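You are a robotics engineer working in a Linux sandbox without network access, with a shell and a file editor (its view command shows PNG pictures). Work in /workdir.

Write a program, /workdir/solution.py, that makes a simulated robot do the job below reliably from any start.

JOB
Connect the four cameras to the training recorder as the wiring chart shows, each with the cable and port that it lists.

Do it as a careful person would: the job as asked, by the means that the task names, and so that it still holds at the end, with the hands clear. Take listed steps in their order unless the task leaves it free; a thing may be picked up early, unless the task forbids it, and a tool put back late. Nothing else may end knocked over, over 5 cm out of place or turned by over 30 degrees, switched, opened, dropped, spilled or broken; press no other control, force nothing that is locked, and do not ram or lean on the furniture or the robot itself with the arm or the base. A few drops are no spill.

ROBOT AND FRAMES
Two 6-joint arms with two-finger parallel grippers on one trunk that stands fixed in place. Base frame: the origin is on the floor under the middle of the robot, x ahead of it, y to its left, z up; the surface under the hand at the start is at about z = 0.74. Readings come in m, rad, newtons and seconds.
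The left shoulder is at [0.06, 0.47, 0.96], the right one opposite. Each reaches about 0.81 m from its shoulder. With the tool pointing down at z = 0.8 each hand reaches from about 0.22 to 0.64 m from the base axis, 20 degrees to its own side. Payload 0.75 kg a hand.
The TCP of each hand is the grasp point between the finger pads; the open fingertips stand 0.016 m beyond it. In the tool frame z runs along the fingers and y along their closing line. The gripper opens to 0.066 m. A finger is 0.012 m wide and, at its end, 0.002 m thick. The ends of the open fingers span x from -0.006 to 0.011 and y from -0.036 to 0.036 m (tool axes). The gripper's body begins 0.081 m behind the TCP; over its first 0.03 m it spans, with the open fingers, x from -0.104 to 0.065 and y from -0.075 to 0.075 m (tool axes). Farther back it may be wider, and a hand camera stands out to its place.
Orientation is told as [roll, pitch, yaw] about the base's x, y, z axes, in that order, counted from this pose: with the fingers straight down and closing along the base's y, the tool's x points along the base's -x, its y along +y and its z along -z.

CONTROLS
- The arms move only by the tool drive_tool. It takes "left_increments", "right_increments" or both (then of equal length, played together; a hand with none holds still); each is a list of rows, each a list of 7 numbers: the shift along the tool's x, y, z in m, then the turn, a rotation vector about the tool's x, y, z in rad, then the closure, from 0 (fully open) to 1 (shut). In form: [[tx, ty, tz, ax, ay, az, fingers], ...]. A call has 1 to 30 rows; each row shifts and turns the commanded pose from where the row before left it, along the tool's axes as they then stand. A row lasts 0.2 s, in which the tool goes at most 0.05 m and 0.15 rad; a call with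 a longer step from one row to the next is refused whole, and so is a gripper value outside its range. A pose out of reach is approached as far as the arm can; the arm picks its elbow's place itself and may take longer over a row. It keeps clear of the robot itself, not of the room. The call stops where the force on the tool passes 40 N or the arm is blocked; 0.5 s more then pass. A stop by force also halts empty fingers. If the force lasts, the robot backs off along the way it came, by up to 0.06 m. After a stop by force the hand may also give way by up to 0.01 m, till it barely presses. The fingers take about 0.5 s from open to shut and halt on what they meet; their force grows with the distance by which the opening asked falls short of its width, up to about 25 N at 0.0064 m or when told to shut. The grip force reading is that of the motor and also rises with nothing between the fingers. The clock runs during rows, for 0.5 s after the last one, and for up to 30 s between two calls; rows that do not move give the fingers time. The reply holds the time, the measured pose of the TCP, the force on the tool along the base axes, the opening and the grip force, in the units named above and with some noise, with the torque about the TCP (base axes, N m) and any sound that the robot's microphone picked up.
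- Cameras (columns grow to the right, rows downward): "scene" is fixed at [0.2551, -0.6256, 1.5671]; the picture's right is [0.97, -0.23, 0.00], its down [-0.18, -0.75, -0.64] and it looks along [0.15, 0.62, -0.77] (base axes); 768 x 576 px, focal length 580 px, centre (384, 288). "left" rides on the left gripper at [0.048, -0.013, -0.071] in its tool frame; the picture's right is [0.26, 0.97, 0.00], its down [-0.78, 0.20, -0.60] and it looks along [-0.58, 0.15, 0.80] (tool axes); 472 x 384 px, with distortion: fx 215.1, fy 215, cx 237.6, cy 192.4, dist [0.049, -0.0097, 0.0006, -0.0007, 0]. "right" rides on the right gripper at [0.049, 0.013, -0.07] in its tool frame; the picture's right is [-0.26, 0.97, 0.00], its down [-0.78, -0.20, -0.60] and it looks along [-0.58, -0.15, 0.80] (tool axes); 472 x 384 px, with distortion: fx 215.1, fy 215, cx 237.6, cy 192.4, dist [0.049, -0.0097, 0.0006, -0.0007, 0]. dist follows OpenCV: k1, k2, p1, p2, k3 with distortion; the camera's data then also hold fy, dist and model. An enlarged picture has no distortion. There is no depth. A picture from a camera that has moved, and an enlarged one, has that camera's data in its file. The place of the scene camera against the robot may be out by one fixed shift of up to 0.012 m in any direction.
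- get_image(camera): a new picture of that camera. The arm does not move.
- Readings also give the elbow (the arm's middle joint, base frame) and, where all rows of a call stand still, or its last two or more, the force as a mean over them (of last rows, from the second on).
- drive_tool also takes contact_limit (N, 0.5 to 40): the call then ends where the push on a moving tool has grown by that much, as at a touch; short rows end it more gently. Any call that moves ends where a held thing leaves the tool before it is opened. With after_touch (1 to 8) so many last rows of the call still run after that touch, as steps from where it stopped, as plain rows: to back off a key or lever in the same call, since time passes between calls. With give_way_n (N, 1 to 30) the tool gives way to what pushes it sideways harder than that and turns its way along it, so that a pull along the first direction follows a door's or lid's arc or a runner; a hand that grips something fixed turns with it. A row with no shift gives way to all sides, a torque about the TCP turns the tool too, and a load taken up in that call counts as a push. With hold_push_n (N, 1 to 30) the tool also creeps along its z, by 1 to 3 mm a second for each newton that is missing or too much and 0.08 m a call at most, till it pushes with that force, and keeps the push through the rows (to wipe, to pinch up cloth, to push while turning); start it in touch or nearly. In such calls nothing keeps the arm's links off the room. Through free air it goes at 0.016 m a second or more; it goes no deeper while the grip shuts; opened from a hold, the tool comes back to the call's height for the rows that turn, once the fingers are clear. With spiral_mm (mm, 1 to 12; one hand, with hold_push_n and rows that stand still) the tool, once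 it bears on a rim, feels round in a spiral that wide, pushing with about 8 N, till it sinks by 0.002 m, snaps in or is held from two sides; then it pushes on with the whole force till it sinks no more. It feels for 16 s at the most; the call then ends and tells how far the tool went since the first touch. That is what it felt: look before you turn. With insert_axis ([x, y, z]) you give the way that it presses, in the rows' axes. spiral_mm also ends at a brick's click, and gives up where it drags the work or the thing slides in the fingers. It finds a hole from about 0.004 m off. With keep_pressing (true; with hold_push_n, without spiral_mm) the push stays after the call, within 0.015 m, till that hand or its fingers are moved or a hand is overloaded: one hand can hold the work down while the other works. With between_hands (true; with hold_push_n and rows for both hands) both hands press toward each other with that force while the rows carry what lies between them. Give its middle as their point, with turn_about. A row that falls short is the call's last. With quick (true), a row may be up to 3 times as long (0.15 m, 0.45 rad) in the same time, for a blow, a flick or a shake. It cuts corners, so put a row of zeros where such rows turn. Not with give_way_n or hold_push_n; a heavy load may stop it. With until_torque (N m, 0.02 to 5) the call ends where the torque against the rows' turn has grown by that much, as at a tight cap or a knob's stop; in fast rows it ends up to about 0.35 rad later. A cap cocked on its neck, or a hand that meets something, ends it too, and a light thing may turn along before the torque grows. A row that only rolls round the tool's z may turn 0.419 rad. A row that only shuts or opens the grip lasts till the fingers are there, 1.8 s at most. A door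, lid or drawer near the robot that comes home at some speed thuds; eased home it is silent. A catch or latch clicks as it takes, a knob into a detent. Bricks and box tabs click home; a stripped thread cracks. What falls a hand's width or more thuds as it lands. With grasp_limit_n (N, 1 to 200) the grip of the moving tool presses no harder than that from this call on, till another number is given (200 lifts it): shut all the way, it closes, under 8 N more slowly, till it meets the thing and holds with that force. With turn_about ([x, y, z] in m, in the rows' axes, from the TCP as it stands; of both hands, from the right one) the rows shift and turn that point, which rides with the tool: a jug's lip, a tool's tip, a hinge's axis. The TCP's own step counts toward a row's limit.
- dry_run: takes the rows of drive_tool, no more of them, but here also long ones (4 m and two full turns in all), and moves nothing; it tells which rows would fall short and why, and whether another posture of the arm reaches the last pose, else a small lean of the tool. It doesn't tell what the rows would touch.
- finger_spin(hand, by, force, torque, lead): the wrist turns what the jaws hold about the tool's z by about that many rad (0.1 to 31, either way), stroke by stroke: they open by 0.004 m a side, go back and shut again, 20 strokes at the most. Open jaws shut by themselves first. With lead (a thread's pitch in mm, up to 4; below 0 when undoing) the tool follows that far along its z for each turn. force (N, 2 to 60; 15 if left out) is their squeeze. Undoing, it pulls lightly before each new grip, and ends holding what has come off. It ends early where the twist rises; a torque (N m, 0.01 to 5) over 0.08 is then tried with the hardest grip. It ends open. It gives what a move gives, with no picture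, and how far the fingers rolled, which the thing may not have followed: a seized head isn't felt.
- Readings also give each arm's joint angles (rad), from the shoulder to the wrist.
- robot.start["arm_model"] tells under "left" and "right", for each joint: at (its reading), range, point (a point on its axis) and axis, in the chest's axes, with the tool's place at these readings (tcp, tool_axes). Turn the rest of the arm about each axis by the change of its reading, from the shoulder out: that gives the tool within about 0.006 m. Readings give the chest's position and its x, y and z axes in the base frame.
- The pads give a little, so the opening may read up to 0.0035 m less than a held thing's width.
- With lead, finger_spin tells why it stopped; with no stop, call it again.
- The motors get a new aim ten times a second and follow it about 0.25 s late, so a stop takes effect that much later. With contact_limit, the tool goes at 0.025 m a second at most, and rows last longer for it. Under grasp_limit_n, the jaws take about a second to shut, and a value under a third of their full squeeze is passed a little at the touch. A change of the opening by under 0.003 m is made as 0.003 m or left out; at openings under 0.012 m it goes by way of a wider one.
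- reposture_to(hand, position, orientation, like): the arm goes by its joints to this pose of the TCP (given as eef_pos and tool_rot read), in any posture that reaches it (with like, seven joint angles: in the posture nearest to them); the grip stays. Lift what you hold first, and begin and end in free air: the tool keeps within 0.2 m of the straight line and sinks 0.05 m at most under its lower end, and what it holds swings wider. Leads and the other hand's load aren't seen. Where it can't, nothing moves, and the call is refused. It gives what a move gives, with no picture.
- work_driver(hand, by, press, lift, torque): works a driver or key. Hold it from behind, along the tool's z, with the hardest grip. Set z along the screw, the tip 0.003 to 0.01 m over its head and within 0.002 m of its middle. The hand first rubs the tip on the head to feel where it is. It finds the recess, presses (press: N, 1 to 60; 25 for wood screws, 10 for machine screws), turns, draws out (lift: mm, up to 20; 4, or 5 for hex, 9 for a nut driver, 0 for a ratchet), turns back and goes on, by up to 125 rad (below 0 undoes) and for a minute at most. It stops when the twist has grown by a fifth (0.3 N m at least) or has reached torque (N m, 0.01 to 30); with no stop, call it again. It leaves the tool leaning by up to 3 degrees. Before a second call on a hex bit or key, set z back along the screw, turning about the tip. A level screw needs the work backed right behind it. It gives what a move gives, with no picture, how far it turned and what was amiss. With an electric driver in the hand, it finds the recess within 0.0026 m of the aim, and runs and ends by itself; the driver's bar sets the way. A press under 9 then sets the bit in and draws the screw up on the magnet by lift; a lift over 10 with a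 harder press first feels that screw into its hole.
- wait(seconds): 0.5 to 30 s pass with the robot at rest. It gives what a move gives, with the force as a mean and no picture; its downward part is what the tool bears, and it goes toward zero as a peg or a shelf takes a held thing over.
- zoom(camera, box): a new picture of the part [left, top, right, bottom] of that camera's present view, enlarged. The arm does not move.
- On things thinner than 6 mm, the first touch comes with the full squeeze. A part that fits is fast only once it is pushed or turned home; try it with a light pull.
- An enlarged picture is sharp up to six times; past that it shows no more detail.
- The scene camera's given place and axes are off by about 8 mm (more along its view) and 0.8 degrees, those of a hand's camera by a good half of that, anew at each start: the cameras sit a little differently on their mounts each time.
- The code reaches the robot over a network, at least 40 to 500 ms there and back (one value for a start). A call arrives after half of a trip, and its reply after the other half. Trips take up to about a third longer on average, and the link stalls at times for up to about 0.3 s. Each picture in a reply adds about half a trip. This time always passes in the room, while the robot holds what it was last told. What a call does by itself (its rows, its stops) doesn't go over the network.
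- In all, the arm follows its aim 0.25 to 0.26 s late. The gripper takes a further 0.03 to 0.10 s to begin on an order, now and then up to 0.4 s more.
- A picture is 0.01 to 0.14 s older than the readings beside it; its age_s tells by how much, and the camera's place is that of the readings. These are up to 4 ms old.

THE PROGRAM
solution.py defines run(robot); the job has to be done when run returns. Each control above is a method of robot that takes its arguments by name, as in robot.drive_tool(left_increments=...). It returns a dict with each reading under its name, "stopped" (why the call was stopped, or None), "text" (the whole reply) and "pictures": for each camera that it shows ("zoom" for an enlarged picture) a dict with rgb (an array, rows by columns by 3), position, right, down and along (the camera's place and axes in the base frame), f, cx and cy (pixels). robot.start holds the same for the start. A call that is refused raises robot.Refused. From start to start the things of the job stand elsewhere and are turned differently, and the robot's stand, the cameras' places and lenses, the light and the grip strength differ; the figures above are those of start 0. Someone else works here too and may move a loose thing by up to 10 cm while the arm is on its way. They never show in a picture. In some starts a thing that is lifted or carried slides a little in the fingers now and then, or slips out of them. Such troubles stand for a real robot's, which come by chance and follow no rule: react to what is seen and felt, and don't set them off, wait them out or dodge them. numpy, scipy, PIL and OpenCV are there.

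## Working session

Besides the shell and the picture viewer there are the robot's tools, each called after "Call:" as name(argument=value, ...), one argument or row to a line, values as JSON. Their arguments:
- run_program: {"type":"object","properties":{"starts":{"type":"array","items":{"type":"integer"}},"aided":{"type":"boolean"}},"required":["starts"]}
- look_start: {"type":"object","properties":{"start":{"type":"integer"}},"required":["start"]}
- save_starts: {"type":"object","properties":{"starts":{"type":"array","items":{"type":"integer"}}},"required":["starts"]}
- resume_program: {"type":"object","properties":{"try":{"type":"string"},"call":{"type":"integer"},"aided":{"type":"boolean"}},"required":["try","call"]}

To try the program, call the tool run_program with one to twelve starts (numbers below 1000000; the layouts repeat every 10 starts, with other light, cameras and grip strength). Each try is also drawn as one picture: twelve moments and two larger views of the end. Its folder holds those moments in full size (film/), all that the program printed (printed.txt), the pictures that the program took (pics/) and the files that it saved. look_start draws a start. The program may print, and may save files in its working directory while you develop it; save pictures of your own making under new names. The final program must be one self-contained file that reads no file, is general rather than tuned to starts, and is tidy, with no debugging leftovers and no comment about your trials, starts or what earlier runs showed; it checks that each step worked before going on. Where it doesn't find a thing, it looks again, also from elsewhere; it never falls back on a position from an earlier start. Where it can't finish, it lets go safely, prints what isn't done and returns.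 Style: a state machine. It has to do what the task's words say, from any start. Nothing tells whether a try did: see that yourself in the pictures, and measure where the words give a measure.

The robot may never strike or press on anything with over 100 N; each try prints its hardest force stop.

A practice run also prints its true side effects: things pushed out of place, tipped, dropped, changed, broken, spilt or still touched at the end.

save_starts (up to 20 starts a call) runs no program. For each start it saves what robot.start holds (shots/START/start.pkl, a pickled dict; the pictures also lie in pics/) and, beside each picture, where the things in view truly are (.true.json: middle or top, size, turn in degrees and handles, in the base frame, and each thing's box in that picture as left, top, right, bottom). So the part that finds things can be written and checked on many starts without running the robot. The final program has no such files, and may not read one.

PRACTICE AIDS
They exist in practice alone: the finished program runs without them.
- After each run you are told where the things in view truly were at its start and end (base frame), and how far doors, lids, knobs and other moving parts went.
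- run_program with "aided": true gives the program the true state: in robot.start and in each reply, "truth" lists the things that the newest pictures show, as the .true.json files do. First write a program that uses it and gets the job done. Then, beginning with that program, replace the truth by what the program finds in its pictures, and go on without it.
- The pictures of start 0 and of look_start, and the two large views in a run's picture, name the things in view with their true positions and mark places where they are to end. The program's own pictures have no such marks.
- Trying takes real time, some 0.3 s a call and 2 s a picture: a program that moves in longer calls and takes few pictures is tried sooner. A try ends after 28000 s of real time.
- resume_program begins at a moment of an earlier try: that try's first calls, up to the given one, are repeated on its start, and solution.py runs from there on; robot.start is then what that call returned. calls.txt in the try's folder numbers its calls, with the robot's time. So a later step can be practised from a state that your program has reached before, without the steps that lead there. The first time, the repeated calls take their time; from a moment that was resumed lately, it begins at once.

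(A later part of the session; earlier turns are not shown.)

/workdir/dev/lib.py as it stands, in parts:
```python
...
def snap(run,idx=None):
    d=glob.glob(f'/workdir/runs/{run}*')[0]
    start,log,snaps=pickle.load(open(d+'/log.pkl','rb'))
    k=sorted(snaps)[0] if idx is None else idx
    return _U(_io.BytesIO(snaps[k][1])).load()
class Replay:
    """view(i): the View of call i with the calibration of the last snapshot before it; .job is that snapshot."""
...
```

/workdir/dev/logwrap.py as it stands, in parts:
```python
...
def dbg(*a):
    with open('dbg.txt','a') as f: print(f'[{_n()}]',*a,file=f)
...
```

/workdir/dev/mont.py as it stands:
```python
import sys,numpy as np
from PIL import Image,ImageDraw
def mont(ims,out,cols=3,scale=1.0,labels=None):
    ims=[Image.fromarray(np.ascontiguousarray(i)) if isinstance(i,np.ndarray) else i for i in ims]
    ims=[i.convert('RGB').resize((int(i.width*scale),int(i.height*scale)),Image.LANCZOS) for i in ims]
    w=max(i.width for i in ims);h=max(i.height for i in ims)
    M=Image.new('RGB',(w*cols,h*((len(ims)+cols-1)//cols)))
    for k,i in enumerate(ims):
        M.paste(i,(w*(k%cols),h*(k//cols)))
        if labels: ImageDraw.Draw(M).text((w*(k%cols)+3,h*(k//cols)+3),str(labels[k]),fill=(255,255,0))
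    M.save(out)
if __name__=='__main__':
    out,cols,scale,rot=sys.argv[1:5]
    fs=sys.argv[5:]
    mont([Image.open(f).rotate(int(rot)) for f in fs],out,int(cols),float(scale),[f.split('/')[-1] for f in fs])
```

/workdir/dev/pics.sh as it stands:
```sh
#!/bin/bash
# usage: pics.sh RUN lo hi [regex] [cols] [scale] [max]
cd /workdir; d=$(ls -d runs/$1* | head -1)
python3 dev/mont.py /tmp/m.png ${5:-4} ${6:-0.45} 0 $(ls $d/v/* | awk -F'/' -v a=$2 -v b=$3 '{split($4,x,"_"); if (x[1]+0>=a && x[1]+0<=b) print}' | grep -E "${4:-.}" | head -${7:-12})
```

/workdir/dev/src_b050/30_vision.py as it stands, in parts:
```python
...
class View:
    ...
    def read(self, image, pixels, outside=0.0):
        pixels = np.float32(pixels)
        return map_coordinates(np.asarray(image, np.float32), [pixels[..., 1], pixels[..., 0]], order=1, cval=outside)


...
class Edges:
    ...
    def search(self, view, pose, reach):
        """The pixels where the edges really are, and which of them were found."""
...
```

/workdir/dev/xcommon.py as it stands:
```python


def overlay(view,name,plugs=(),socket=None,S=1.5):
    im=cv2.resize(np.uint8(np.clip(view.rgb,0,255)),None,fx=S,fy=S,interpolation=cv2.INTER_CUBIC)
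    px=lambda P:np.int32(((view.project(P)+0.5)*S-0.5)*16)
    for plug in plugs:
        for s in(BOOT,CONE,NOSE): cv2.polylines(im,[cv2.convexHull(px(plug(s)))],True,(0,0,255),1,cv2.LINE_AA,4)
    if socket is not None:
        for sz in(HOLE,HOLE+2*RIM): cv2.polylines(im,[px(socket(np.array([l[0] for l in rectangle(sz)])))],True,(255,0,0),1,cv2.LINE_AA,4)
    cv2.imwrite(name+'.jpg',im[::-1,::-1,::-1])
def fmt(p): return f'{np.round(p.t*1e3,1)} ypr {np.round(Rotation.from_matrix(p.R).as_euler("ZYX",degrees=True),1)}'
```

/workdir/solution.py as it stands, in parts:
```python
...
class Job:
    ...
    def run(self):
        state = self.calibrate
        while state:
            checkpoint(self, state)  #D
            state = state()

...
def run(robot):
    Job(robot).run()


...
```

```bash
cd /workdir && python3 dev/brief.py 051 | cut -c1-150
```

```text
== 051_start141
65 Pc R (25,0,9) d25 [.231 -.131] 112 g l e HOME
101 Oc L (25,0,0) r [.305 .081] -56 g l >(37.-6.-6.)
124 Oc R (25,0,0) d25 [.367 -.054] -52 g l e HOME
160 Rc L (21,0,0) d21 [.255 .142] -92 g l e HOME
196 Gc R (25,0,0) r [.311 -.115] 104 g l >(31.10.9.)
221 Gc L (-5,0,9) d25 [.359 .009] 88
224 Gc L (21,-30,-9) d21 [.361 .004] 84 g l RG >(345.635.53.9) g l e not home [.8 -1.7 3.6] e HOME
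296 Gp R (21,0,0) r [.356 -.078] 140 g l >(33.10.105.)
320 tug Gp R 9 (8,0,-12) [.451 .01 ] 68. w.0034 >(41.16.6.)
343 Gp L (25,0,9) d25 [.327 .142] 104 g l >(31.18.9.)
366 Gp L (25,0,9) d25 [.312 .162] 96 g l e HOME
403 tug Op R 3 (8,0,0) [.495 -.14 ] -8. w.0034 >(41.-18.-15.)
423 Op R (32,0,0) d32 [.425 -.174] -8 g l e HOME
461 Rp L (40,-42,-9) d40 [.221 .199] -76 g l e HOME
517 tug Pp R 1 (8,0,0) [.319 -.061] 104. w.0027 >(29.4.75.)
553 tug Pp L 1 (25,0,0) [.195 -.038] -168. w.0037 >(33.-12.-105.)
590 tug Pp R 1 (25,0,0) [.196 -.088] 18. w.0034 >(37.8.75.)
611 Pp L (25,0,0) d25 [.331 .16 ] 84 g l give up >(31.14.75.)
637 Pp L (25,0,35) d25 [.257 .172] 72 g l e HOME INSPECT
== 051_start143
61 Pc R (21,0,9) d21 [.242 -.07 ] 96 g l e HOME
100 Oc L (25,0,0) r [.402 .1 ] -64 g l >(29.-8.-9.)
123 Oc R (21,0,0) d21 [.289 -.072] -92 g l e HOME
159 Rc L (21,0,0) d21 [.263 .027] -92 g l e HOME
195 Gc R (25,0,0) r [.355 -.051] 72 g l >(39.10.75.)
220 Gc L (25,-15,-17) d25 [.384 .012] 76 g l e HOME
259 Op R (25,0,0) d25 [.457 .023] 28 g l e HOME
296 tug Gp R 5 (25,0,0) [.448 -.199] 24. w.0035 >(39.6.6.)
317 Gp L (17,0,-9) d17 [.416 -.007] 48 g l e HOME
355 Rp L (40,-30,-9) d40 [.227 .088] -76 g l e HOME
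393 tug Pp R 1 (8,25,36) [.193 -.033] 88. !short
418 tug Pp R 5 (8,0,-12) [.383 -.13 ] 96. w.0037 >(39.10.6.) !stop
441 Pp L (-5,-15,9) d25 [.238 -.003] 48
445 Pp R (21,0,44) r [.239 -.006] 48 g l
467 Pp R (21,0,44) r [.238 .004] 48 g l e !stop !stop !stop !stop !stop HOME INSPECT
== 051_start146
63 Pc R (21,0,0) d21 [.354 -.005] 68 g l e HOME
100 Oc L (25,0,0) r [.399 .075] -56 g l >(33.-10.-9.)
123 Oc R (25,0,0) d25 [.329 -.099] -88 g l e HOME
162 Rc L (21,0,0) d21 [.33 .112] -112 g l e HOME
199 Gc R (25,0,0) r [.378 -.071] 120 g l >(37.12.9.)
222 Gc L (21,0,0) d21 [.365 .122] 100 g l e HOME
257 Gp L (32,0,-9) d32 [.502 .081] 44 g l e !stop !stop HOME
297 Op L (32,-30,-9) r [.497 .1 ] 32 g l >(45.-10.-45.)
321 Op R (32,15,0) d32 [.502 -.007] -20 g l e HOME
357 Rp L (40,0,0) d40 [.352 .263] -72 g l e not home [-3. -5.8 5.4] e !stop HOME
413 Pp R (25,0,0) r [.31 -.002] 68 g l >(39.-8.-15.)
437 Pp L (32,-30,-9) d32 [.401 -.06 ] 36 g l e HOME INSPECT
== 051_start149
65 Pc R (21,0,0) d21 [.349 -.016] 80 g l e HOME
102 Oc L (25,0,0) r [.389 .107] -64 g l >(39.-8.-6.)
126 Oc R (25,15,0) d25 [.386 -.081] -76 g l e HOME
161 Gc R (25,0,-9) r [.379 -.13 ] 100 g l >(37..3.)
185 Gc L (25,0,-9) d25 [.35 .018] 60 g l e HOME
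241 tug Rc L 1 (25,0,0) [.206 .122] 164. w.0036 >(35.28.105.)
269 tug Rc L 12 (8,0,0) [.448 .268] 92. w.0024 >(37.36.9.)
289 Rc L (21,15,0) d21 [.344 .091] 164
303 Rc L (21,15,0) d21 [.348 .087] 168
306 tug Rc L 15 (8,0,0) [.143 .02 ] -14. w.0027 >(35.-10.-9.)
327 Rc L (40,0,0) d21 [.198 -.038] -156 g l RG >(258.8-35.-154.9) l e HOME
374 Op L (25,0,0) r [.417 .05 ] -48
377 tug Op L 3 (8,0,0) [.419 .051] -44. w.0041 >(43.2.15.)
399 tug Op L 1 (8,0,0) [.276 .04 ] -96. w.0031 >(37.-4..)
419 Op L (25,0,-26) r [.316 -.008] -64
423 Op R (-5,15,26) d25 [.318 -.005] -64 g g l RG >(32.9-29.3-48.4) l e !stop HOME
475 Gp L (25,0,0) d25 [.458 .081] -20 g l e HOME
519 Pp R (25,0,0) r [.318 -.084] 56 g l >(37.6.6.)
542 Pp L (21,0,0) d21 [.371 .056] 60
568 Pp L (21,0,0) d21 [.371 .049] 60 g l e not home [1.7 -8.7 7.2] e HOME
623 Rp R (32,0,0) d32 [.29 .088] 128 g
638 Rp R (32,0,0) d32 [.29 .095] 128 g
651 tug Rp R 1 (8,0,0) [.29 .094] 128. w.0032 >(27.10.12.)
688 tug Rp L 3 (8,0,12) [.436 .068] -76. w.0
723 Rp R (32,0,9) d32 [.271 .092] 124 g l e HOME tuck green [252.4 255.8 745.5] ypr [-. . .] (-12,0,0) w.0026 tuck green [228.8 173.8 745.5] ypr [168.
```

```bash
cd /workdir && n=$(grep -n "pick the purple cable's recorder" runs/051_start146/dbg.txt | tail -1 | cut -d: -f1); sed -n "$n,\$p" runs/051_start146/dbg.txt | grep -v "reconciled\|survey\|lying\|hover\|high" | head -48 | cut -c1-210; grep "shows" runs/051_start146/dbg.txt
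```

```text
[437] ## pick the purple cable's recorder port left (32, -30, -9) direct32 [ 0.401 -0.06 ] 36 5.1
[440] -- choose t 861 cpu 38
[440] -- grasp t 861 cpu 38
[440] grasp the purple cable's recorder port (40, -30, -9) [401.2 -66.1 746.1] ypr [34.8  0.   0. ]
[442] opening 0.03376610514844888 0 0.0
[448] down [-0.5 -0.6  0.   0.7 -0.5 -3.5]
[450] -- lift t 877 cpu 39
[450] width 0.0129
[452] held 51 0.51 [ 3.9  0.6 -0.8] ypr [ 1.9  3.4 -1.8] w 0.0129
[452] held 72 0.73 [ 5.3  0.  -0.1] ypr [-0.6 -0.3 -2. ] w 0.0129
[452] -- carry t 879 cpu 40
[453] -- align t 883 cpu 40
[455] held 58 0.72 [ 5.5  0.2 -0.1] ypr [-0.3 -0.2 -1.9] w 0.0129
[455] socket 0.96 63 1.0 [516.4  20.4 771.7] ypr [-0.7  0.1 -0. ] tip [-28.1  -4.7  -4.7]
[457] socket 0.94 67 1.0 [519.7  21.  771.3] ypr [-0.5  0.  -0.1] tip [-14.9  -5.6  -3. ]
[457] -- enter t 887 cpu 40
[461] enter [-4.2  1.6  0.8] [-2.1 -0.8  1.2] [-1.8 -0.8  1.1] [ 0.9 -1.   2. ]
[461] -- seat t 896 cpu 40
[462] shove 5 [ 3.8 -0.8  2.2] [-0.2  0.1  0.4] [-15.9, 16.7, 2.6]
[463] shove 6 [ 4.4 -1.3  1.9] [0.3 0.2 0.4] [-20.2, 17.0, 3.6]
[464] shove 10 [ 5.5 -1.7  1.9] [-0.   0.2  0.4] [-25.0, 20.1, 4.0]
[465] shove 14 [ 7.2 -1.6  1.8] [-0.   0.1  0.7] [-31.2, 20.9, 2.1]
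[466]    [text] heard: snap
[466] shove 15 [10.5 -1.6  1.8] [-0.1 -0.1  0.4] [-29.6, 18.6, 2.0]
[468] shove 5 [10.6 -1.1  1.3] [-0.1  0.3  0.6] [-23.3, 19.9, 4.9]
[469] shove 9 [10.7 -1.2  1.2] [0.  0.2 0.6] [-23.5, 15.4, 4.1]
[470] shove 13 [11.  -1.4  0.9] [0.1 0.1 0.3] [-31.7, 20.4, 6.1]
[471] shove 17 [10.7 -0.9  1.2] [ 0.4 -0.1  0.1] [-10.3, 10.5, 0.7]
[472] shove 21 [10.7 -1.1  1.1] [ 0.2 -0.2  0.1] [-11.9, 7.0, -1.1]
[474] pressed [ 7.3 -0.9  1.2]
[475] -- release t 926 cpu 40
[475] ## home the purple cable's recorder port [ 3.3 -1.2  0.9] face -1.5
[477] -- check_stand t 931 cpu 40
[481] lean orange 0 
[481] lean green 0 
[481] lean red 0 
[481] lean purple 0 
[484] lean orange 0 
[484] lean green 0 
[484] lean red 0 
[484] lean purple 0 
[484] -- inspect t 958 cpu 40
[488] shows the purple cable's camera 0.89 4733
[491] shows the orange cable's camera 1.0 4434
[494] shows the orange cable's recorder port 1.0 4783
[494] shows the red cable's recorder port 0.98 6168
[498] shows the green cable's recorder port 0.99 3555
[498] shows the purple cable's recorder port 0.74 3655
[488] shows the purple cable's camera 0.89 4733
[491] shows the orange cable's camera 1.0 4434
[494] shows the orange cable's recorder port 1.0 4783
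[494] shows the red cable's recorder port 0.98 6168
[498] shows the green cable's recorder port 0.99 3555
[498] shows the purple cable's recorder port 0.74 3655
[501] shows the green cable's camera 0.96 4146
[504] shows the red cable's camera 1.0 2974
```

```bash
cd /workdir && cat > /tmp/a.py <<'EOF'
exec(open('/workdir/dev/lib.py').read())
np.set_printoptions(precision=4,suppress=True)
R=Replay('051_start146')
job=snap('051_start146',max(k for k in R.snaps if k<=440)); h=job.hands[0]
aim=None
for i in range(461,477):
    e=R.log[i-1]
    if e[0]!='drive_tool': continue
    rows=np.array(e[2]['left_increments']); o=e[3]
    print(i,len(rows),'sum',rows[:,:6].sum(0),'pos',o['left_eef_pos'],'rot',o['left_tool_rot'],'F',o['left_ft_force'],o['stopped'],o['left_joint angles'],o['left_width'])
EOF
python3 /tmp/a.py; sed -n 470,476p runs/051_start146/calls.txt | cut -c1-200
```

```text
461 10 sum [ 0.0258  0.0066  0.0199 -0.0313  0.0294  0.0273] pos [0.4879, 0.0359, 0.7848] rot [0.073, -0.677, -0.021] F [-2.0, -3.8, 3.7] None [0.974, 0.944, 0.0, 1.14, -0.806, 0.871, 1.459] 0.0129
462 6 sum [-0.0126 -0.0005 -0.0008  0.0014 -0.0094 -0.0117] pos [0.4908, 0.0358, 0.7852] rot [0.072, -0.67, -0.014] F [-15.9, 16.7, 2.6] None [0.969, 0.953, 0.0, 1.121, -0.789, 0.878, 1.442] 0.0129
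463 6 sum [-0.0041  0.0012  0.0021 -0.0007 -0.0023 -0.001 ] pos [0.4913, 0.0351, 0.785] rot [0.083, -0.667, -0.021] F [-20.2, 17.0, 3.6] None [0.969, 0.958, 0.0, 1.107, -0.782, 0.888, 1.426] 0.0129
464 7 sum [-0.0066  0.0035  0.0019 -0.0034 -0.0093 -0.0039] pos [0.4924, 0.0347, 0.785] rot [0.077, -0.667, -0.016] F [-25.0, 20.1, 4.0] None [0.967, 0.962, 0.0, 1.1, -0.78, 0.89, 1.428] 0.0129
465 7 sum [-0.0072  0.0037  0.0022 -0.0037 -0.0092 -0.0041] pos [0.4941, 0.0346, 0.7848] rot [0.077, -0.668, -0.012] F [-31.2, 20.9, 2.1] None [0.967, 0.967, 0.0, 1.089, -0.78, 0.894, 1.426] 0.0129
466 7 sum [-0.0026  0.0013  0.0013 -0.0004 -0.0019 -0.0009] pos [0.4974, 0.0349, 0.7846] rot [0.076, -0.672, -0.017] F [-29.6, 18.6, 2.0] None [0.962, 0.972, 0.0, 1.082, -0.782, 0.89, 1.417] 0.0129
467 2 sum [ 0.0183 -0.0164 -0.015   0.0242  0.026   0.0036] pos [0.4972, 0.0353, 0.7847] rot [0.08, -0.672, -0.021] F [-0.5, -0.4, -1.3] None [0.962, 0.972, 0.0, 1.084, -0.782, 0.89, 1.415] 0.0129
468 7 sum [-0.0038  0.0077  0.0114 -0.0133 -0.0007  0.0066] pos [0.4975, 0.0351, 0.7844] rot [0.075, -0.665, -0.012] F [-23.3, 19.9, 4.9] None [0.96, 0.974, 0.0, 1.075, -0.771, 0.895, 1.41] 0.0129
469 7 sum [-0.0063  0.0041  0.002  -0.0034 -0.0095 -0.004 ] pos [0.4976, 0.0351, 0.7842] rot [0.077, -0.667, -0.014] F [-23.5, 15.4, 4.1] None [0.96, 0.976, 0.0, 1.075, -0.771, 0.895, 1.41] 0.0129
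470 7 sum [-0.0063  0.0041  0.0015 -0.0037 -0.0093 -0.0041] pos [0.4979, 0.0351, 0.7838] rot [0.08, -0.669, -0.021] F [-31.7, 20.4, 6.1] None [0.96, 0.974, 0.0, 1.079, -0.777, 0.89, 1.408] 0.0129
471 7 sum [-0.0063  0.0041  0.0019 -0.0039 -0.0093 -0.0043] pos [0.4975, 0.0356, 0.784] rot [0.086, -0.672, -0.028] F [-10.3, 10.5, 0.7] None [0.96, 0.972, 0.0, 1.084, -0.784, 0.888, 1.412] 0.0129
472 7 sum [-0.0062  0.0048  0.0011 -0.0043 -0.0092 -0.0041] pos [0.4976, 0.0355, 0.7839] rot [0.082, -0.674, -0.026] F [-11.9, 7.0, -1.1] None [0.96, 0.97, 0.0, 1.087, -0.787, 0.887, 1.415] 0.0129
473 2 sum [ 0.0307 -0.0222 -0.0203  0.0304  0.0374  0.0169] pos [0.4955, 0.0356, 0.7844] rot [0.081, -0.668, -0.017] F [17.1, -7.5, -1.8] None [0.963, 0.969, 0.0, 1.089, -0.78, 0.892, 1.421] 0.0129
474 3 sum [-0.0069  0.0107  0.0108 -0.0163 -0.0063 -0.0033] pos [0.4942, 0.0356, 0.7842] rot [0.082, -0.669, -0.023] F [1.0, 5.0, 0.9] None [0.965, 0.965, 0.0, 1.096, -0.782, 0.888, 1.421] 0.0129
475 2 sum [ 0.0097 -0.01   -0.0137  0.0145  0.0115  0.0016] pos [0.4903, 0.0348, 0.7842] rot [0.079, -0.66, -0.009] F [15.8, -6.9, -1.7] None [0.97, 0.963, 0.0, 1.098, -0.771, 0.901, 1.428] 0.0129
476 3 sum [0. 0. 0. 0. 0. 0.] pos [0.49, 0.0345, 0.7843] rot [0.079, -0.66, -0.007] F [-1.5, 3.6, 0.0] None [0.97, 0.963, 0.0, 1.096, -0.77, 0.902, 1.428] 0.0237
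470 916.7 s drive_tool
471 919.5 s drive_tool
472 921.9 s drive_tool
473 923.4 s drive_tool
474 925.0 s drive_tool
475 926.4 s drive_tool
476 929.0 s drive_tool
```

```bash
cd /workdir && cat > /tmp/a.py <<'EOF'
exec(open('/workdir/dev/lib.py').read())
R=Replay('051_start146')
calls=[R.log[i-1][2] for i in range(470,476)]
open('/workdir/solution.py','w').write(f"CALLS={calls!r}\ndef run(robot):\n    for k in CALLS:\n        o=robot.drive_tool(**k)\n        print(o['stopped'],[l for l in o['text'].split('\\n') if not l.startswith(('right_','chest','left_j','left_e','left_w','left_g','left_m','left_t'))], o['left_eef_pos'])\n")
print([k for k in R.log[470][3]])
EOF
python3 /tmp/a.py; sed -n 462,470p runs/051_start146/calls.txt | tr '\n' ';'
```

```text
['stopped', 'time_s', 'left_eef_pos', 'left_tool_rot', 'left_ft_force', 'left_moment', 'left_width', 'left_grip_force', 'left_joint angles', 'left_elbow', 'right_eef_pos', 'right_tool_rot', 'right_ft_force', 'right_moment', 'right_width', 'right_grip_force', 'right_joint angles', 'right_elbow', "left joints allow a turn about the tool's z of", 'chest position', 'chest axes', 'stops so far', 'pictures']
462 898.4 s drive_tool;463 900.8 s drive_tool;464 903.1 s drive_tool;465 905.5 s drive_tool;466 907.9 s drive_tool;467 909.3 s drive_tool;468 911.8 s drive_tool;469 914.2 s drive_tool;470 916.7 s drive_tool;
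```

Call:
resume_program(
  try="051_start146",
  call=469,
)

```text
start 146: the program ran to its end; ended at 926 s after 6 calls; force stops 4, the hardest at 40 N; side effects: cw purple cable a is still touched; picture: runs/052_start146/film.png
truly, at the start (base frame, m): red network cable middle [0.382, 0.337, 0.743]; red plug middle [0.28, 0.184, 0.745], turned 154.0 degrees; red plug middle [0.323, 0.163, 0.745], turned 154.0 degrees; green network cable middle [0.448, -0.232, 0.743]; green plug middle [0.385, -0.072, 0.745], turned 33.0 degrees; green plug middle [0.425, -0.046, 0.745], turned 33.0 degrees; orange network cable middle [0.317, 0.252, 0.746]; orange plug middle [0.392, 0.085, 0.745], turned -147.0 degrees; orange plug middle [0.432, 0.111, 0.745], turned -147.0 degrees; purple network cable middle [0.271, -0.175, 0.743]; purple plug middle [0.306, 0.006, 0.745], turned -18.0 degrees; purple plug middle [0.351, -0.009, 0.745], turned -18.0 degrees
truly, at the end (base frame, m): red network cable middle [0.354, 0.186, 0.753]; red plug middle [0.507, -0.008, 0.772], turned -90.0 degrees; red plug middle [0.507, 0.379, 0.772], turned -88.0 degrees; green network cable middle [0.335, 0.12, 0.752]; green plug middle [0.507, 0.245, 0.772], turned -89.0 degrees; green plug middle [0.507, 0.064, 0.772], turned -89.0 degrees; orange network cable middle [0.341, -0.084, 0.755]; orange plug middle [0.507, -0.225, 0.772], turned -91.0 degrees; orange plug middle [0.507, -0.044, 0.772], turned -91.0 degrees; purple network cable middle [0.349, -0.169, 0.753]; purple plug middle [0.497, 0.027, 0.772], turned -87.0 degrees; purple plug middle [0.507, -0.36, 0.772], turned -91.0 degrees
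None ['time_s: 916.7', 'left_ft_force: [-25.8, 13.4, 4.5]', "left joints allow a turn about the tool's z of: [4.363, -1.571]", 'stops so far: 3, the hardest at 40 N'] [0.4977, 0.035, 0.7837]
stopped in row 7 (left hand): the force on the tool passed its limit at 40 N (the readings are from after the stop); the commanded pose is now the measured one ['time_s: 918.9', 'left_ft_force: [-3.4, 6.7, 1.2]', "left joints allow a turn about the tool's z of: [4.363, -1.571]", 'stops so far: 4, the hardest at 40 N', 'stopped in row 7 (left hand): the force on the tool passed its limit at 40 N (the readings are from after the stop); the commanded pose is now the measured one'] [0.4975, 0.0354, 0.784]
None ['time_s: 921.3', 'left_ft_force: [-6.8, 8.7, -1.2]', "left joints allow a turn about the tool's z of: [4.363, -1.571]", 'stops so far: 4, the hardest at 40 N'] [0.4977, 0.0356, 0.7842]
None ['time_s: 922.7', 'left_ft_force: [16.9, -3.0, -0.3]', "left joints allow a turn about the tool's z of: [4.363, -1.571]", 'stops so far: 4, the hardest at 40 N'] [0.4938, 0.0354, 0.7844]
None ['time_s: 924.5', 'left_ft_force: [6.2, -1.3, 3.0]', "left joints allow a turn about the tool's z of: [4.363, -1.571]", 'stops so far: 4, the hardest at 40 N'] [0.4912, 0.035, 0.7842]
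None ['time_s: 926.0', 'left_ft_force: [17.5, -6.8, -1.3]', "left joints allow a turn about the tool's z of: [4.363, -1.571]", 'stops so far: 4, the hardest at 40 N'] [0.4884, 0.0346, 0.784]
```

```bash
cd /workdir && cat > /tmp/a.py <<'EOF'
exec(open('/workdir/dev/lib.py').read())
R=Replay('051_start146')
print([ (i,R.log[i-1][3]['stops so far']) for i in (470,471,472)])
calls=[R.log[i-1][2] for i in range(470,472)]
open('/workdir/solution.py','w').write(f"CALLS={calls!r}\n"+'''import numpy as np
def show(o):
    print(o['time_s'],o['left_ft_force'],round(float(np.linalg.norm(o['left_ft_force']))),str(o['stopped'])[:60],[l[:200] for l in o['text'].split('\\n') if not l.startswith(('right_','chest','left','time_s','stopped in'))], o['left_eef_pos'])
def run(robot):
    show(robot.drive_tool(**CALLS[0]))
    step=np.array(CALLS[1]['left_increments'])[:,:6].sum(0)
    for k in range(22):
        o=robot.drive_tool(left_increments=[[*map(float,step*(0.45 if k<8 else 0.9)),1.0]]); show(o)
''')
EOF
python3 /tmp/a.py
```

```text
[(470, '3, the hardest at 40 N'), (471, '3, the hardest at 40 N'), (472, '3, the hardest at 40 N')]
```

Call:
resume_program(
  try="051_start146",
  call=469,
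)

```text
start 146: the program ran to its end; ended at 944 s after 23 calls; force stops 1, the hardest at 40 N; side effects: cw purple cable a is still touched; picture: runs/053_start146/film.png
truly, at the start (base frame, m): red network cable middle [0.382, 0.337, 0.743]; red plug middle [0.28, 0.184, 0.745], turned 154.0 degrees; red plug middle [0.323, 0.163, 0.745], turned 154.0 degrees; green network cable middle [0.448, -0.232, 0.743]; green plug middle [0.385, -0.072, 0.745], turned 33.0 degrees; green plug middle [0.425, -0.046, 0.745], turned 33.0 degrees; orange network cable middle [0.317, 0.252, 0.746]; orange plug middle [0.392, 0.085, 0.745], turned -147.0 degrees; orange plug middle [0.432, 0.111, 0.745], turned -147.0 degrees; purple network cable middle [0.271, -0.175, 0.743]; purple plug middle [0.306, 0.006, 0.745], turned -18.0 degrees; purple plug middle [0.351, -0.009, 0.745], turned -18.0 degrees
truly, at the end (base frame, m): red network cable middle [0.354, 0.186, 0.753]; red plug middle [0.507, -0.008, 0.772], turned -90.0 degrees; red plug middle [0.507, 0.379, 0.772], turned -88.0 degrees; green network cable middle [0.335, 0.12, 0.752]; green plug middle [0.507, 0.064, 0.772], turned -89.0 degrees; orange network cable middle [0.341, -0.083, 0.755]; orange plug middle [0.507, -0.225, 0.772], turned -91.0 degrees; orange plug middle [0.507, -0.044, 0.772], turned -91.0 degrees; purple network cable middle [0.353, -0.167, 0.753]; purple plug middle [0.507, 0.028, 0.772], turned -90.0 degrees; purple plug middle [0.507, -0.36, 0.772], turned -91.0 degrees
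916.7 [-25.8, 13.4, 4.5] 29 None ['stops so far: 3, the hardest at 40 N'] [0.4977, 0.035, 0.7837]
917.8 [-22.6, 5.4, 4.2] 24 None ['stops so far: 3, the hardest at 40 N'] [0.4978, 0.035, 0.7836]
919.0 [-31.0, 14.9, 4.8] 35 None ['stops so far: 3, the hardest at 40 N'] [0.4979, 0.0351, 0.7836]
920.2 [-33.8, 17.2, 4.3] 38 None ['stops so far: 3, the hardest at 40 N'] [0.498, 0.0351, 0.7836]
921.7 [-5.7, 8.9, 1.7] 11 stopped in row 1 (left hand): the force on the tool passed i ['stops so far: 4, the hardest at 40 N'] [0.4976, 0.0355, 0.784]
922.9 [-7.5, 8.2, 1.9] 11 None ['stops so far: 4, the hardest at 40 N'] [0.4976, 0.0355, 0.784]
924.1 [-2.3, -2.2, 1.0] 3 None ['stops so far: 4, the hardest at 40 N'] [0.4976, 0.0355, 0.784]
925.3 [-5.9, -1.1, 0.0] 6 None ['stops so far: 4, the hardest at 40 N'] [0.4976, 0.0355, 0.7839]
926.5 [-5.7, -1.8, 1.5] 6 None ['stops so far: 4, the hardest at 40 N'] [0.4977, 0.0354, 0.7839]
927.7 [-6.3, -9.0, 2.9] 11 None ['stops so far: 4, the hardest at 40 N'] [0.4978, 0.0354, 0.7837]
928.9 [-9.4, -8.6, 1.4] 13 None ['stops so far: 4, the hardest at 40 N'] [0.4978, 0.0353, 0.7836]
930.2 [-10.9, -11.9, 0.5] 16 None ['stops so far: 4, the hardest at 40 N'] [0.4979, 0.0353, 0.7835]
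931.4 [-13.4, -14.6, 2.5] 20 None ['stops so far: 4, the hardest at 40 N'] [0.4981, 0.0354, 0.7833]
932.7 [-18.7, -9.0, -0.5] 21 None ['stops so far: 4, the hardest at 40 N'] [0.4981, 0.0353, 0.7834]
933.9 [-18.4, -14.2, -1.4] 23 None ['stops so far: 4, the hardest at 40 N'] [0.4982, 0.0352, 0.7834]
935.1 [-21.5, -14.4, -0.6] 26 None ['stops so far: 4, the hardest at 40 N'] [0.4983, 0.0352, 0.7833]
936.3 [-27.6, -7.2, -1.9] 29 None ['stops so far: 4, the hardest at 40 N'] [0.4983, 0.0351, 0.7833]
937.5 [-28.5, -9.4, -4.3] 30 None ['stops so far: 4, the hardest at 40 N'] [0.4983, 0.0351, 0.7833]
938.7 [-28.4, -13.3, -4.3] 32 None ['stops so far: 4, the hardest at 40 N'] [0.4988, 0.035, 0.7834]
939.8 [-35.0, -6.2, -6.0] 36 None ['stops so far: 4, the hardest at 40 N'] [0.4989, 0.0349, 0.7834]
941.4 [-7.1, 11.5, 1.2] 14 stopped in row 1 (left hand): the arm was blocked; the comma ['stops so far: 5, the hardest at 40 N'] [0.4987, 0.0358, 0.7842]
942.6 [-7.4, 5.8, 1.9] 10 None ['stops so far: 5, the hardest at 40 N'] [0.4988, 0.0357, 0.7842]
943.8 [-5.2, -4.8, -0.4] 7 None ['stops so far: 5, the hardest at 40 N'] [0.4989, 0.0356, 0.7841]
```

```bash
cd /workdir && dev/pics.sh 051_start149 95 310 "survey" 5 0.4 25; python3 - <<'EOF'
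import glob,re
import numpy as np
rows=[]
for d in sorted(glob.glob('/workdir/runs/05[01]_*')):
    L=[l for l in open(d+'/dbg.txt')]
    snap=None; ex=[]
    for i,l in enumerate(L):
        if 'heard: snap' in l:
            m=next((re.search(r'shove \d+ \[\s*(-?[\d.]+)',x) for x in L[i+1:i+3] if 'shove' in x),None); snap=float(m.group(1)) if m else None; ex=[]
        elif 'shove' in l and snap is not None: ex.append(float(re.search(r'shove -?\d+ \[\s*(-?[\d.]+)',l).group(1)))
        elif '## home' in l and snap is not None:
            h=float(re.search(r'\[\s*(-?[\d.]+)',l[6:]).group(1)); f=float(l.split()[-1])
            rows.append((snap-f,max(ex)-snap,h-snap,len(ex)-1)); snap=None
r=np.array(rows); print(len(r)); np.set_printoptions(precision=1,suppress=True,linewidth=200)
for k,n in enumerate(('snap-face','extra','home-snap','n')): print(n,np.percentile(r[:,k],[0,2,5,25,50,75,95,98,100]))
print(r[r[:,3]>0])
EOF
```

```text
126
snap-face [10.6 11.3 11.5 12.2 12.9 13.5 13.9 14.1 14.9]
extra [0.  0.  0.  0.  0.  0.5 1.9 2.1 2.4]
home-snap [-7.2 -0.4 -0.3 -0.1  0.3  1.1  1.8  2.   2.4]
n [0. 0. 0. 0. 0. 1. 2. 5. 5.]
[[12.   1.7  1.5  2. ]
 [12.8  0.   0.   1. ]
 [12.7  0.1  0.3  1. ]
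 [11.9  1.9  1.8  1. ]
 [11.5  2.2  1.9  2. ]
 [11.6  2.3  2.1  2. ]
 [12.5  0.6  1.   1. ]
 [12.3  1.5  1.5  1. ]
 [12.3  0.4  0.4  5. ]
 [11.2  1.8  1.8  1. ]
 [11.5  1.4  1.1  2. ]
 [11.5  2.1  2.1  1. ]
 [11.5  2.   1.8  2. ]
 [12.8  0.  -0.1  1. ]
 [12.   0.8  1.6  1. ]
 [12.3  0.8  1.2  1. ]
 [10.6  1.6  1.6  5. ]
 [12.2  0.6  1.2  1. ]
 [12.2  1.2  1.2  1. ]
 [11.5  1.9  1.7  2. ]
 [12.   0.9  0.8  1. ]
 [12.2  1.4  1.2  1. ]
 [12.2  1.   1.2  1. ]
 [12.1  0.9  0.9  1. ]
 [11.4  2.4  2.4  1. ]
 [11.6  1.2  1.1  1. ]
 [11.8  1.3  1.9  1. ]
 [11.9  1.3  1.3  1. ]
 [12.9  0.  -0.1  1. ]
 [12.1  1.4  1.4  1. ]
 [12.   1.1  1.2  1. ]
 [12.9  0.  -0.2  1. ]
 [12.   0.4  0.3  5. ]
 [12.2  1.6  1.3  2. ]
 [12.2  1.   1.   1. ]
 [11.1  1.5  1.4  5. ]
 [12.5  0.2  0.   3. ]
 [12.   0.5 -7.2  5. ]
 [12.1  1.8  1.4  2. ]
 [12.5  0.7  1.   1. ]]
```

View /tmp/m.png

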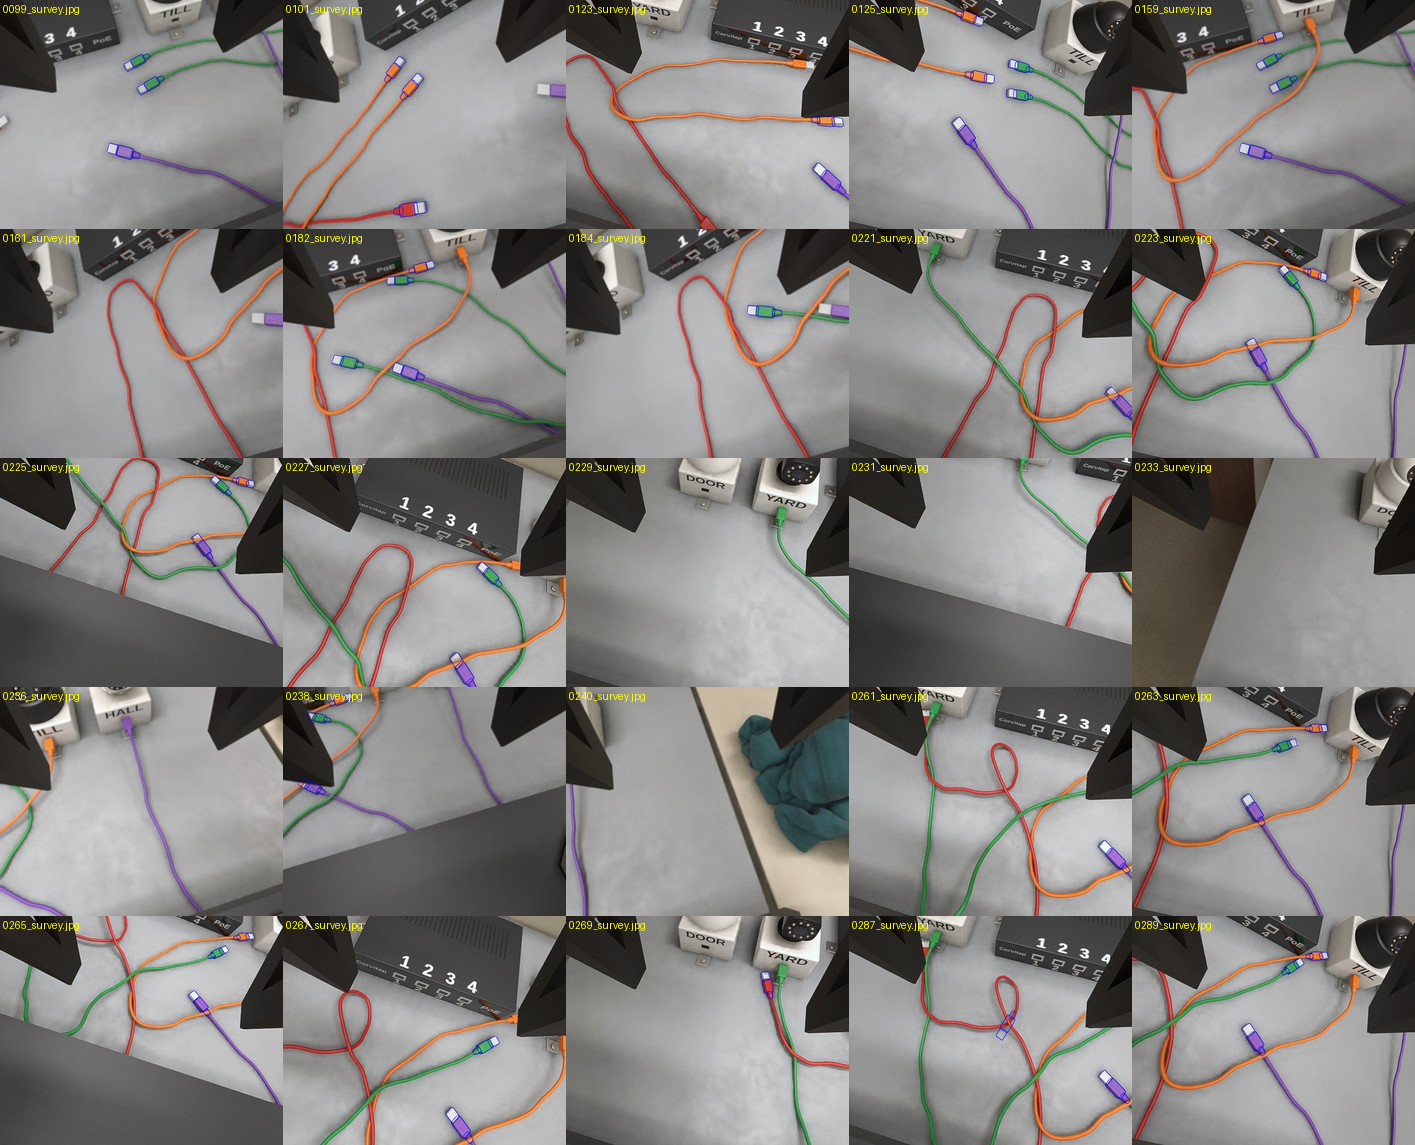

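```bash
cd /workdir && cat src/30_vision.py | sed -n 1,75p
```

```text
# ---------------------------------------------------------------- pictures

def chroma(rgb):
    """Colour as a complex number whose angle is the hue."""
    red, green, blue = np.moveaxis(rgb, -1, 0)
    return (red - (green + blue) / 2) + 0.866j * (green - blue)


class View:
    """An enlarged (so undistorted) picture with its camera's pose."""

    def __init__(self, picture, white=np.ones(3)):
        axes = orthonormal(np.c_[picture['right'], picture['down'], picture['along']])
        self.camera = Pose(picture['position'], axes)
        self.f = picture['f']
        self.centre = np.array([picture['cx'], picture['cy']]) - 0.5
        self.rgb = picture['rgb'].astype(np.float32) / np.float32(white)
        self.grey = self.rgb.mean(2)
        self.size = np.array(self.grey.shape[::-1])
        self.chroma = chroma(self.rgb)
        self.saturation = np.abs(self.chroma) / (self.rgb.max(2) + 20)
        self.coloured = self.saturation > 0.2
        self.fingers = np.zeros(self.grey.shape, bool)
        self.near_finger = self.fingers

    def project(self, points):
        local = self.camera.inverse(points)
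        return local[..., :2] / np.maximum(local[..., 2:], 1e-3) * self.f + self.centre

    def ray(self, pixels):
        flat = (np.asarray(pixels, float) - self.centre) / self.f
        return np.concatenate([flat, np.ones(flat.shape[:-1] + (1,))], -1) @ self.camera.R.T

    def hit(self, pixels, point, normal):
        """Where the pixels' rays meet a plane."""
        rays = self.ray(pixels)
        return self.camera.t + rays * ((point - self.camera.t) @ normal / (rays @ normal))[..., None]

    def scale(self, point):
        """Pixels to a metre at that point."""
        return self.f / max(self.camera.inverse(point)[2], 0.01)

    def inside(self, pixels, margin=3):
        return ((pixels >= margin) & (pixels <= self.size - 1 - margin)).all(-1)

    def mask(self, *solids):
        """The outline of convex solids, each given by its corners."""
        image = np.zeros(self.grey.shape, np.uint8)
        for corners in solids:
            pixels = np.clip(self.project(corners), -4000, 4000)
            cv2.fillConvexPoly(image, cv2.convexHull(np.int32(np.round(pixels))), 1)
        return image > 0

    def read(self, image, pixels, outside=0.0):
        pixels = np.float32(pixels)
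        return map_coordinates(np.asarray(image, np.float32), [pixels[..., 1], pixels[..., 0]], order=1, cval=outside)


def grow(mask, pixels):
    size = 2 * max(1, int(round(pixels))) + 1
    return cv2.dilate(np.uint8(mask), cv2.getStructuringElement(cv2.MORPH_ELLIPSE, (size, size))) > 0


class Edges:
    """Model points where an image should rise along the given picture directions.
    A double edge rises twice, at twin pixels before and after the point."""

    def __init__(self, points, normals, image, least, twin=0.0, either_way=False):
        self.points, self.normals, self.image, self.least = points, normals, image, least
        self.twin, self.either_way = np.broadcast_to(twin, len(points)), either_way

    def search(self, view, pose, reach):
        """The pixels where the edges really are, and which of them were found."""
        pixels, normals = view.project(pose(self.points)), self.normals
        steps = np.arange(-reach - 3, reach + 3.01, 0.5)
```

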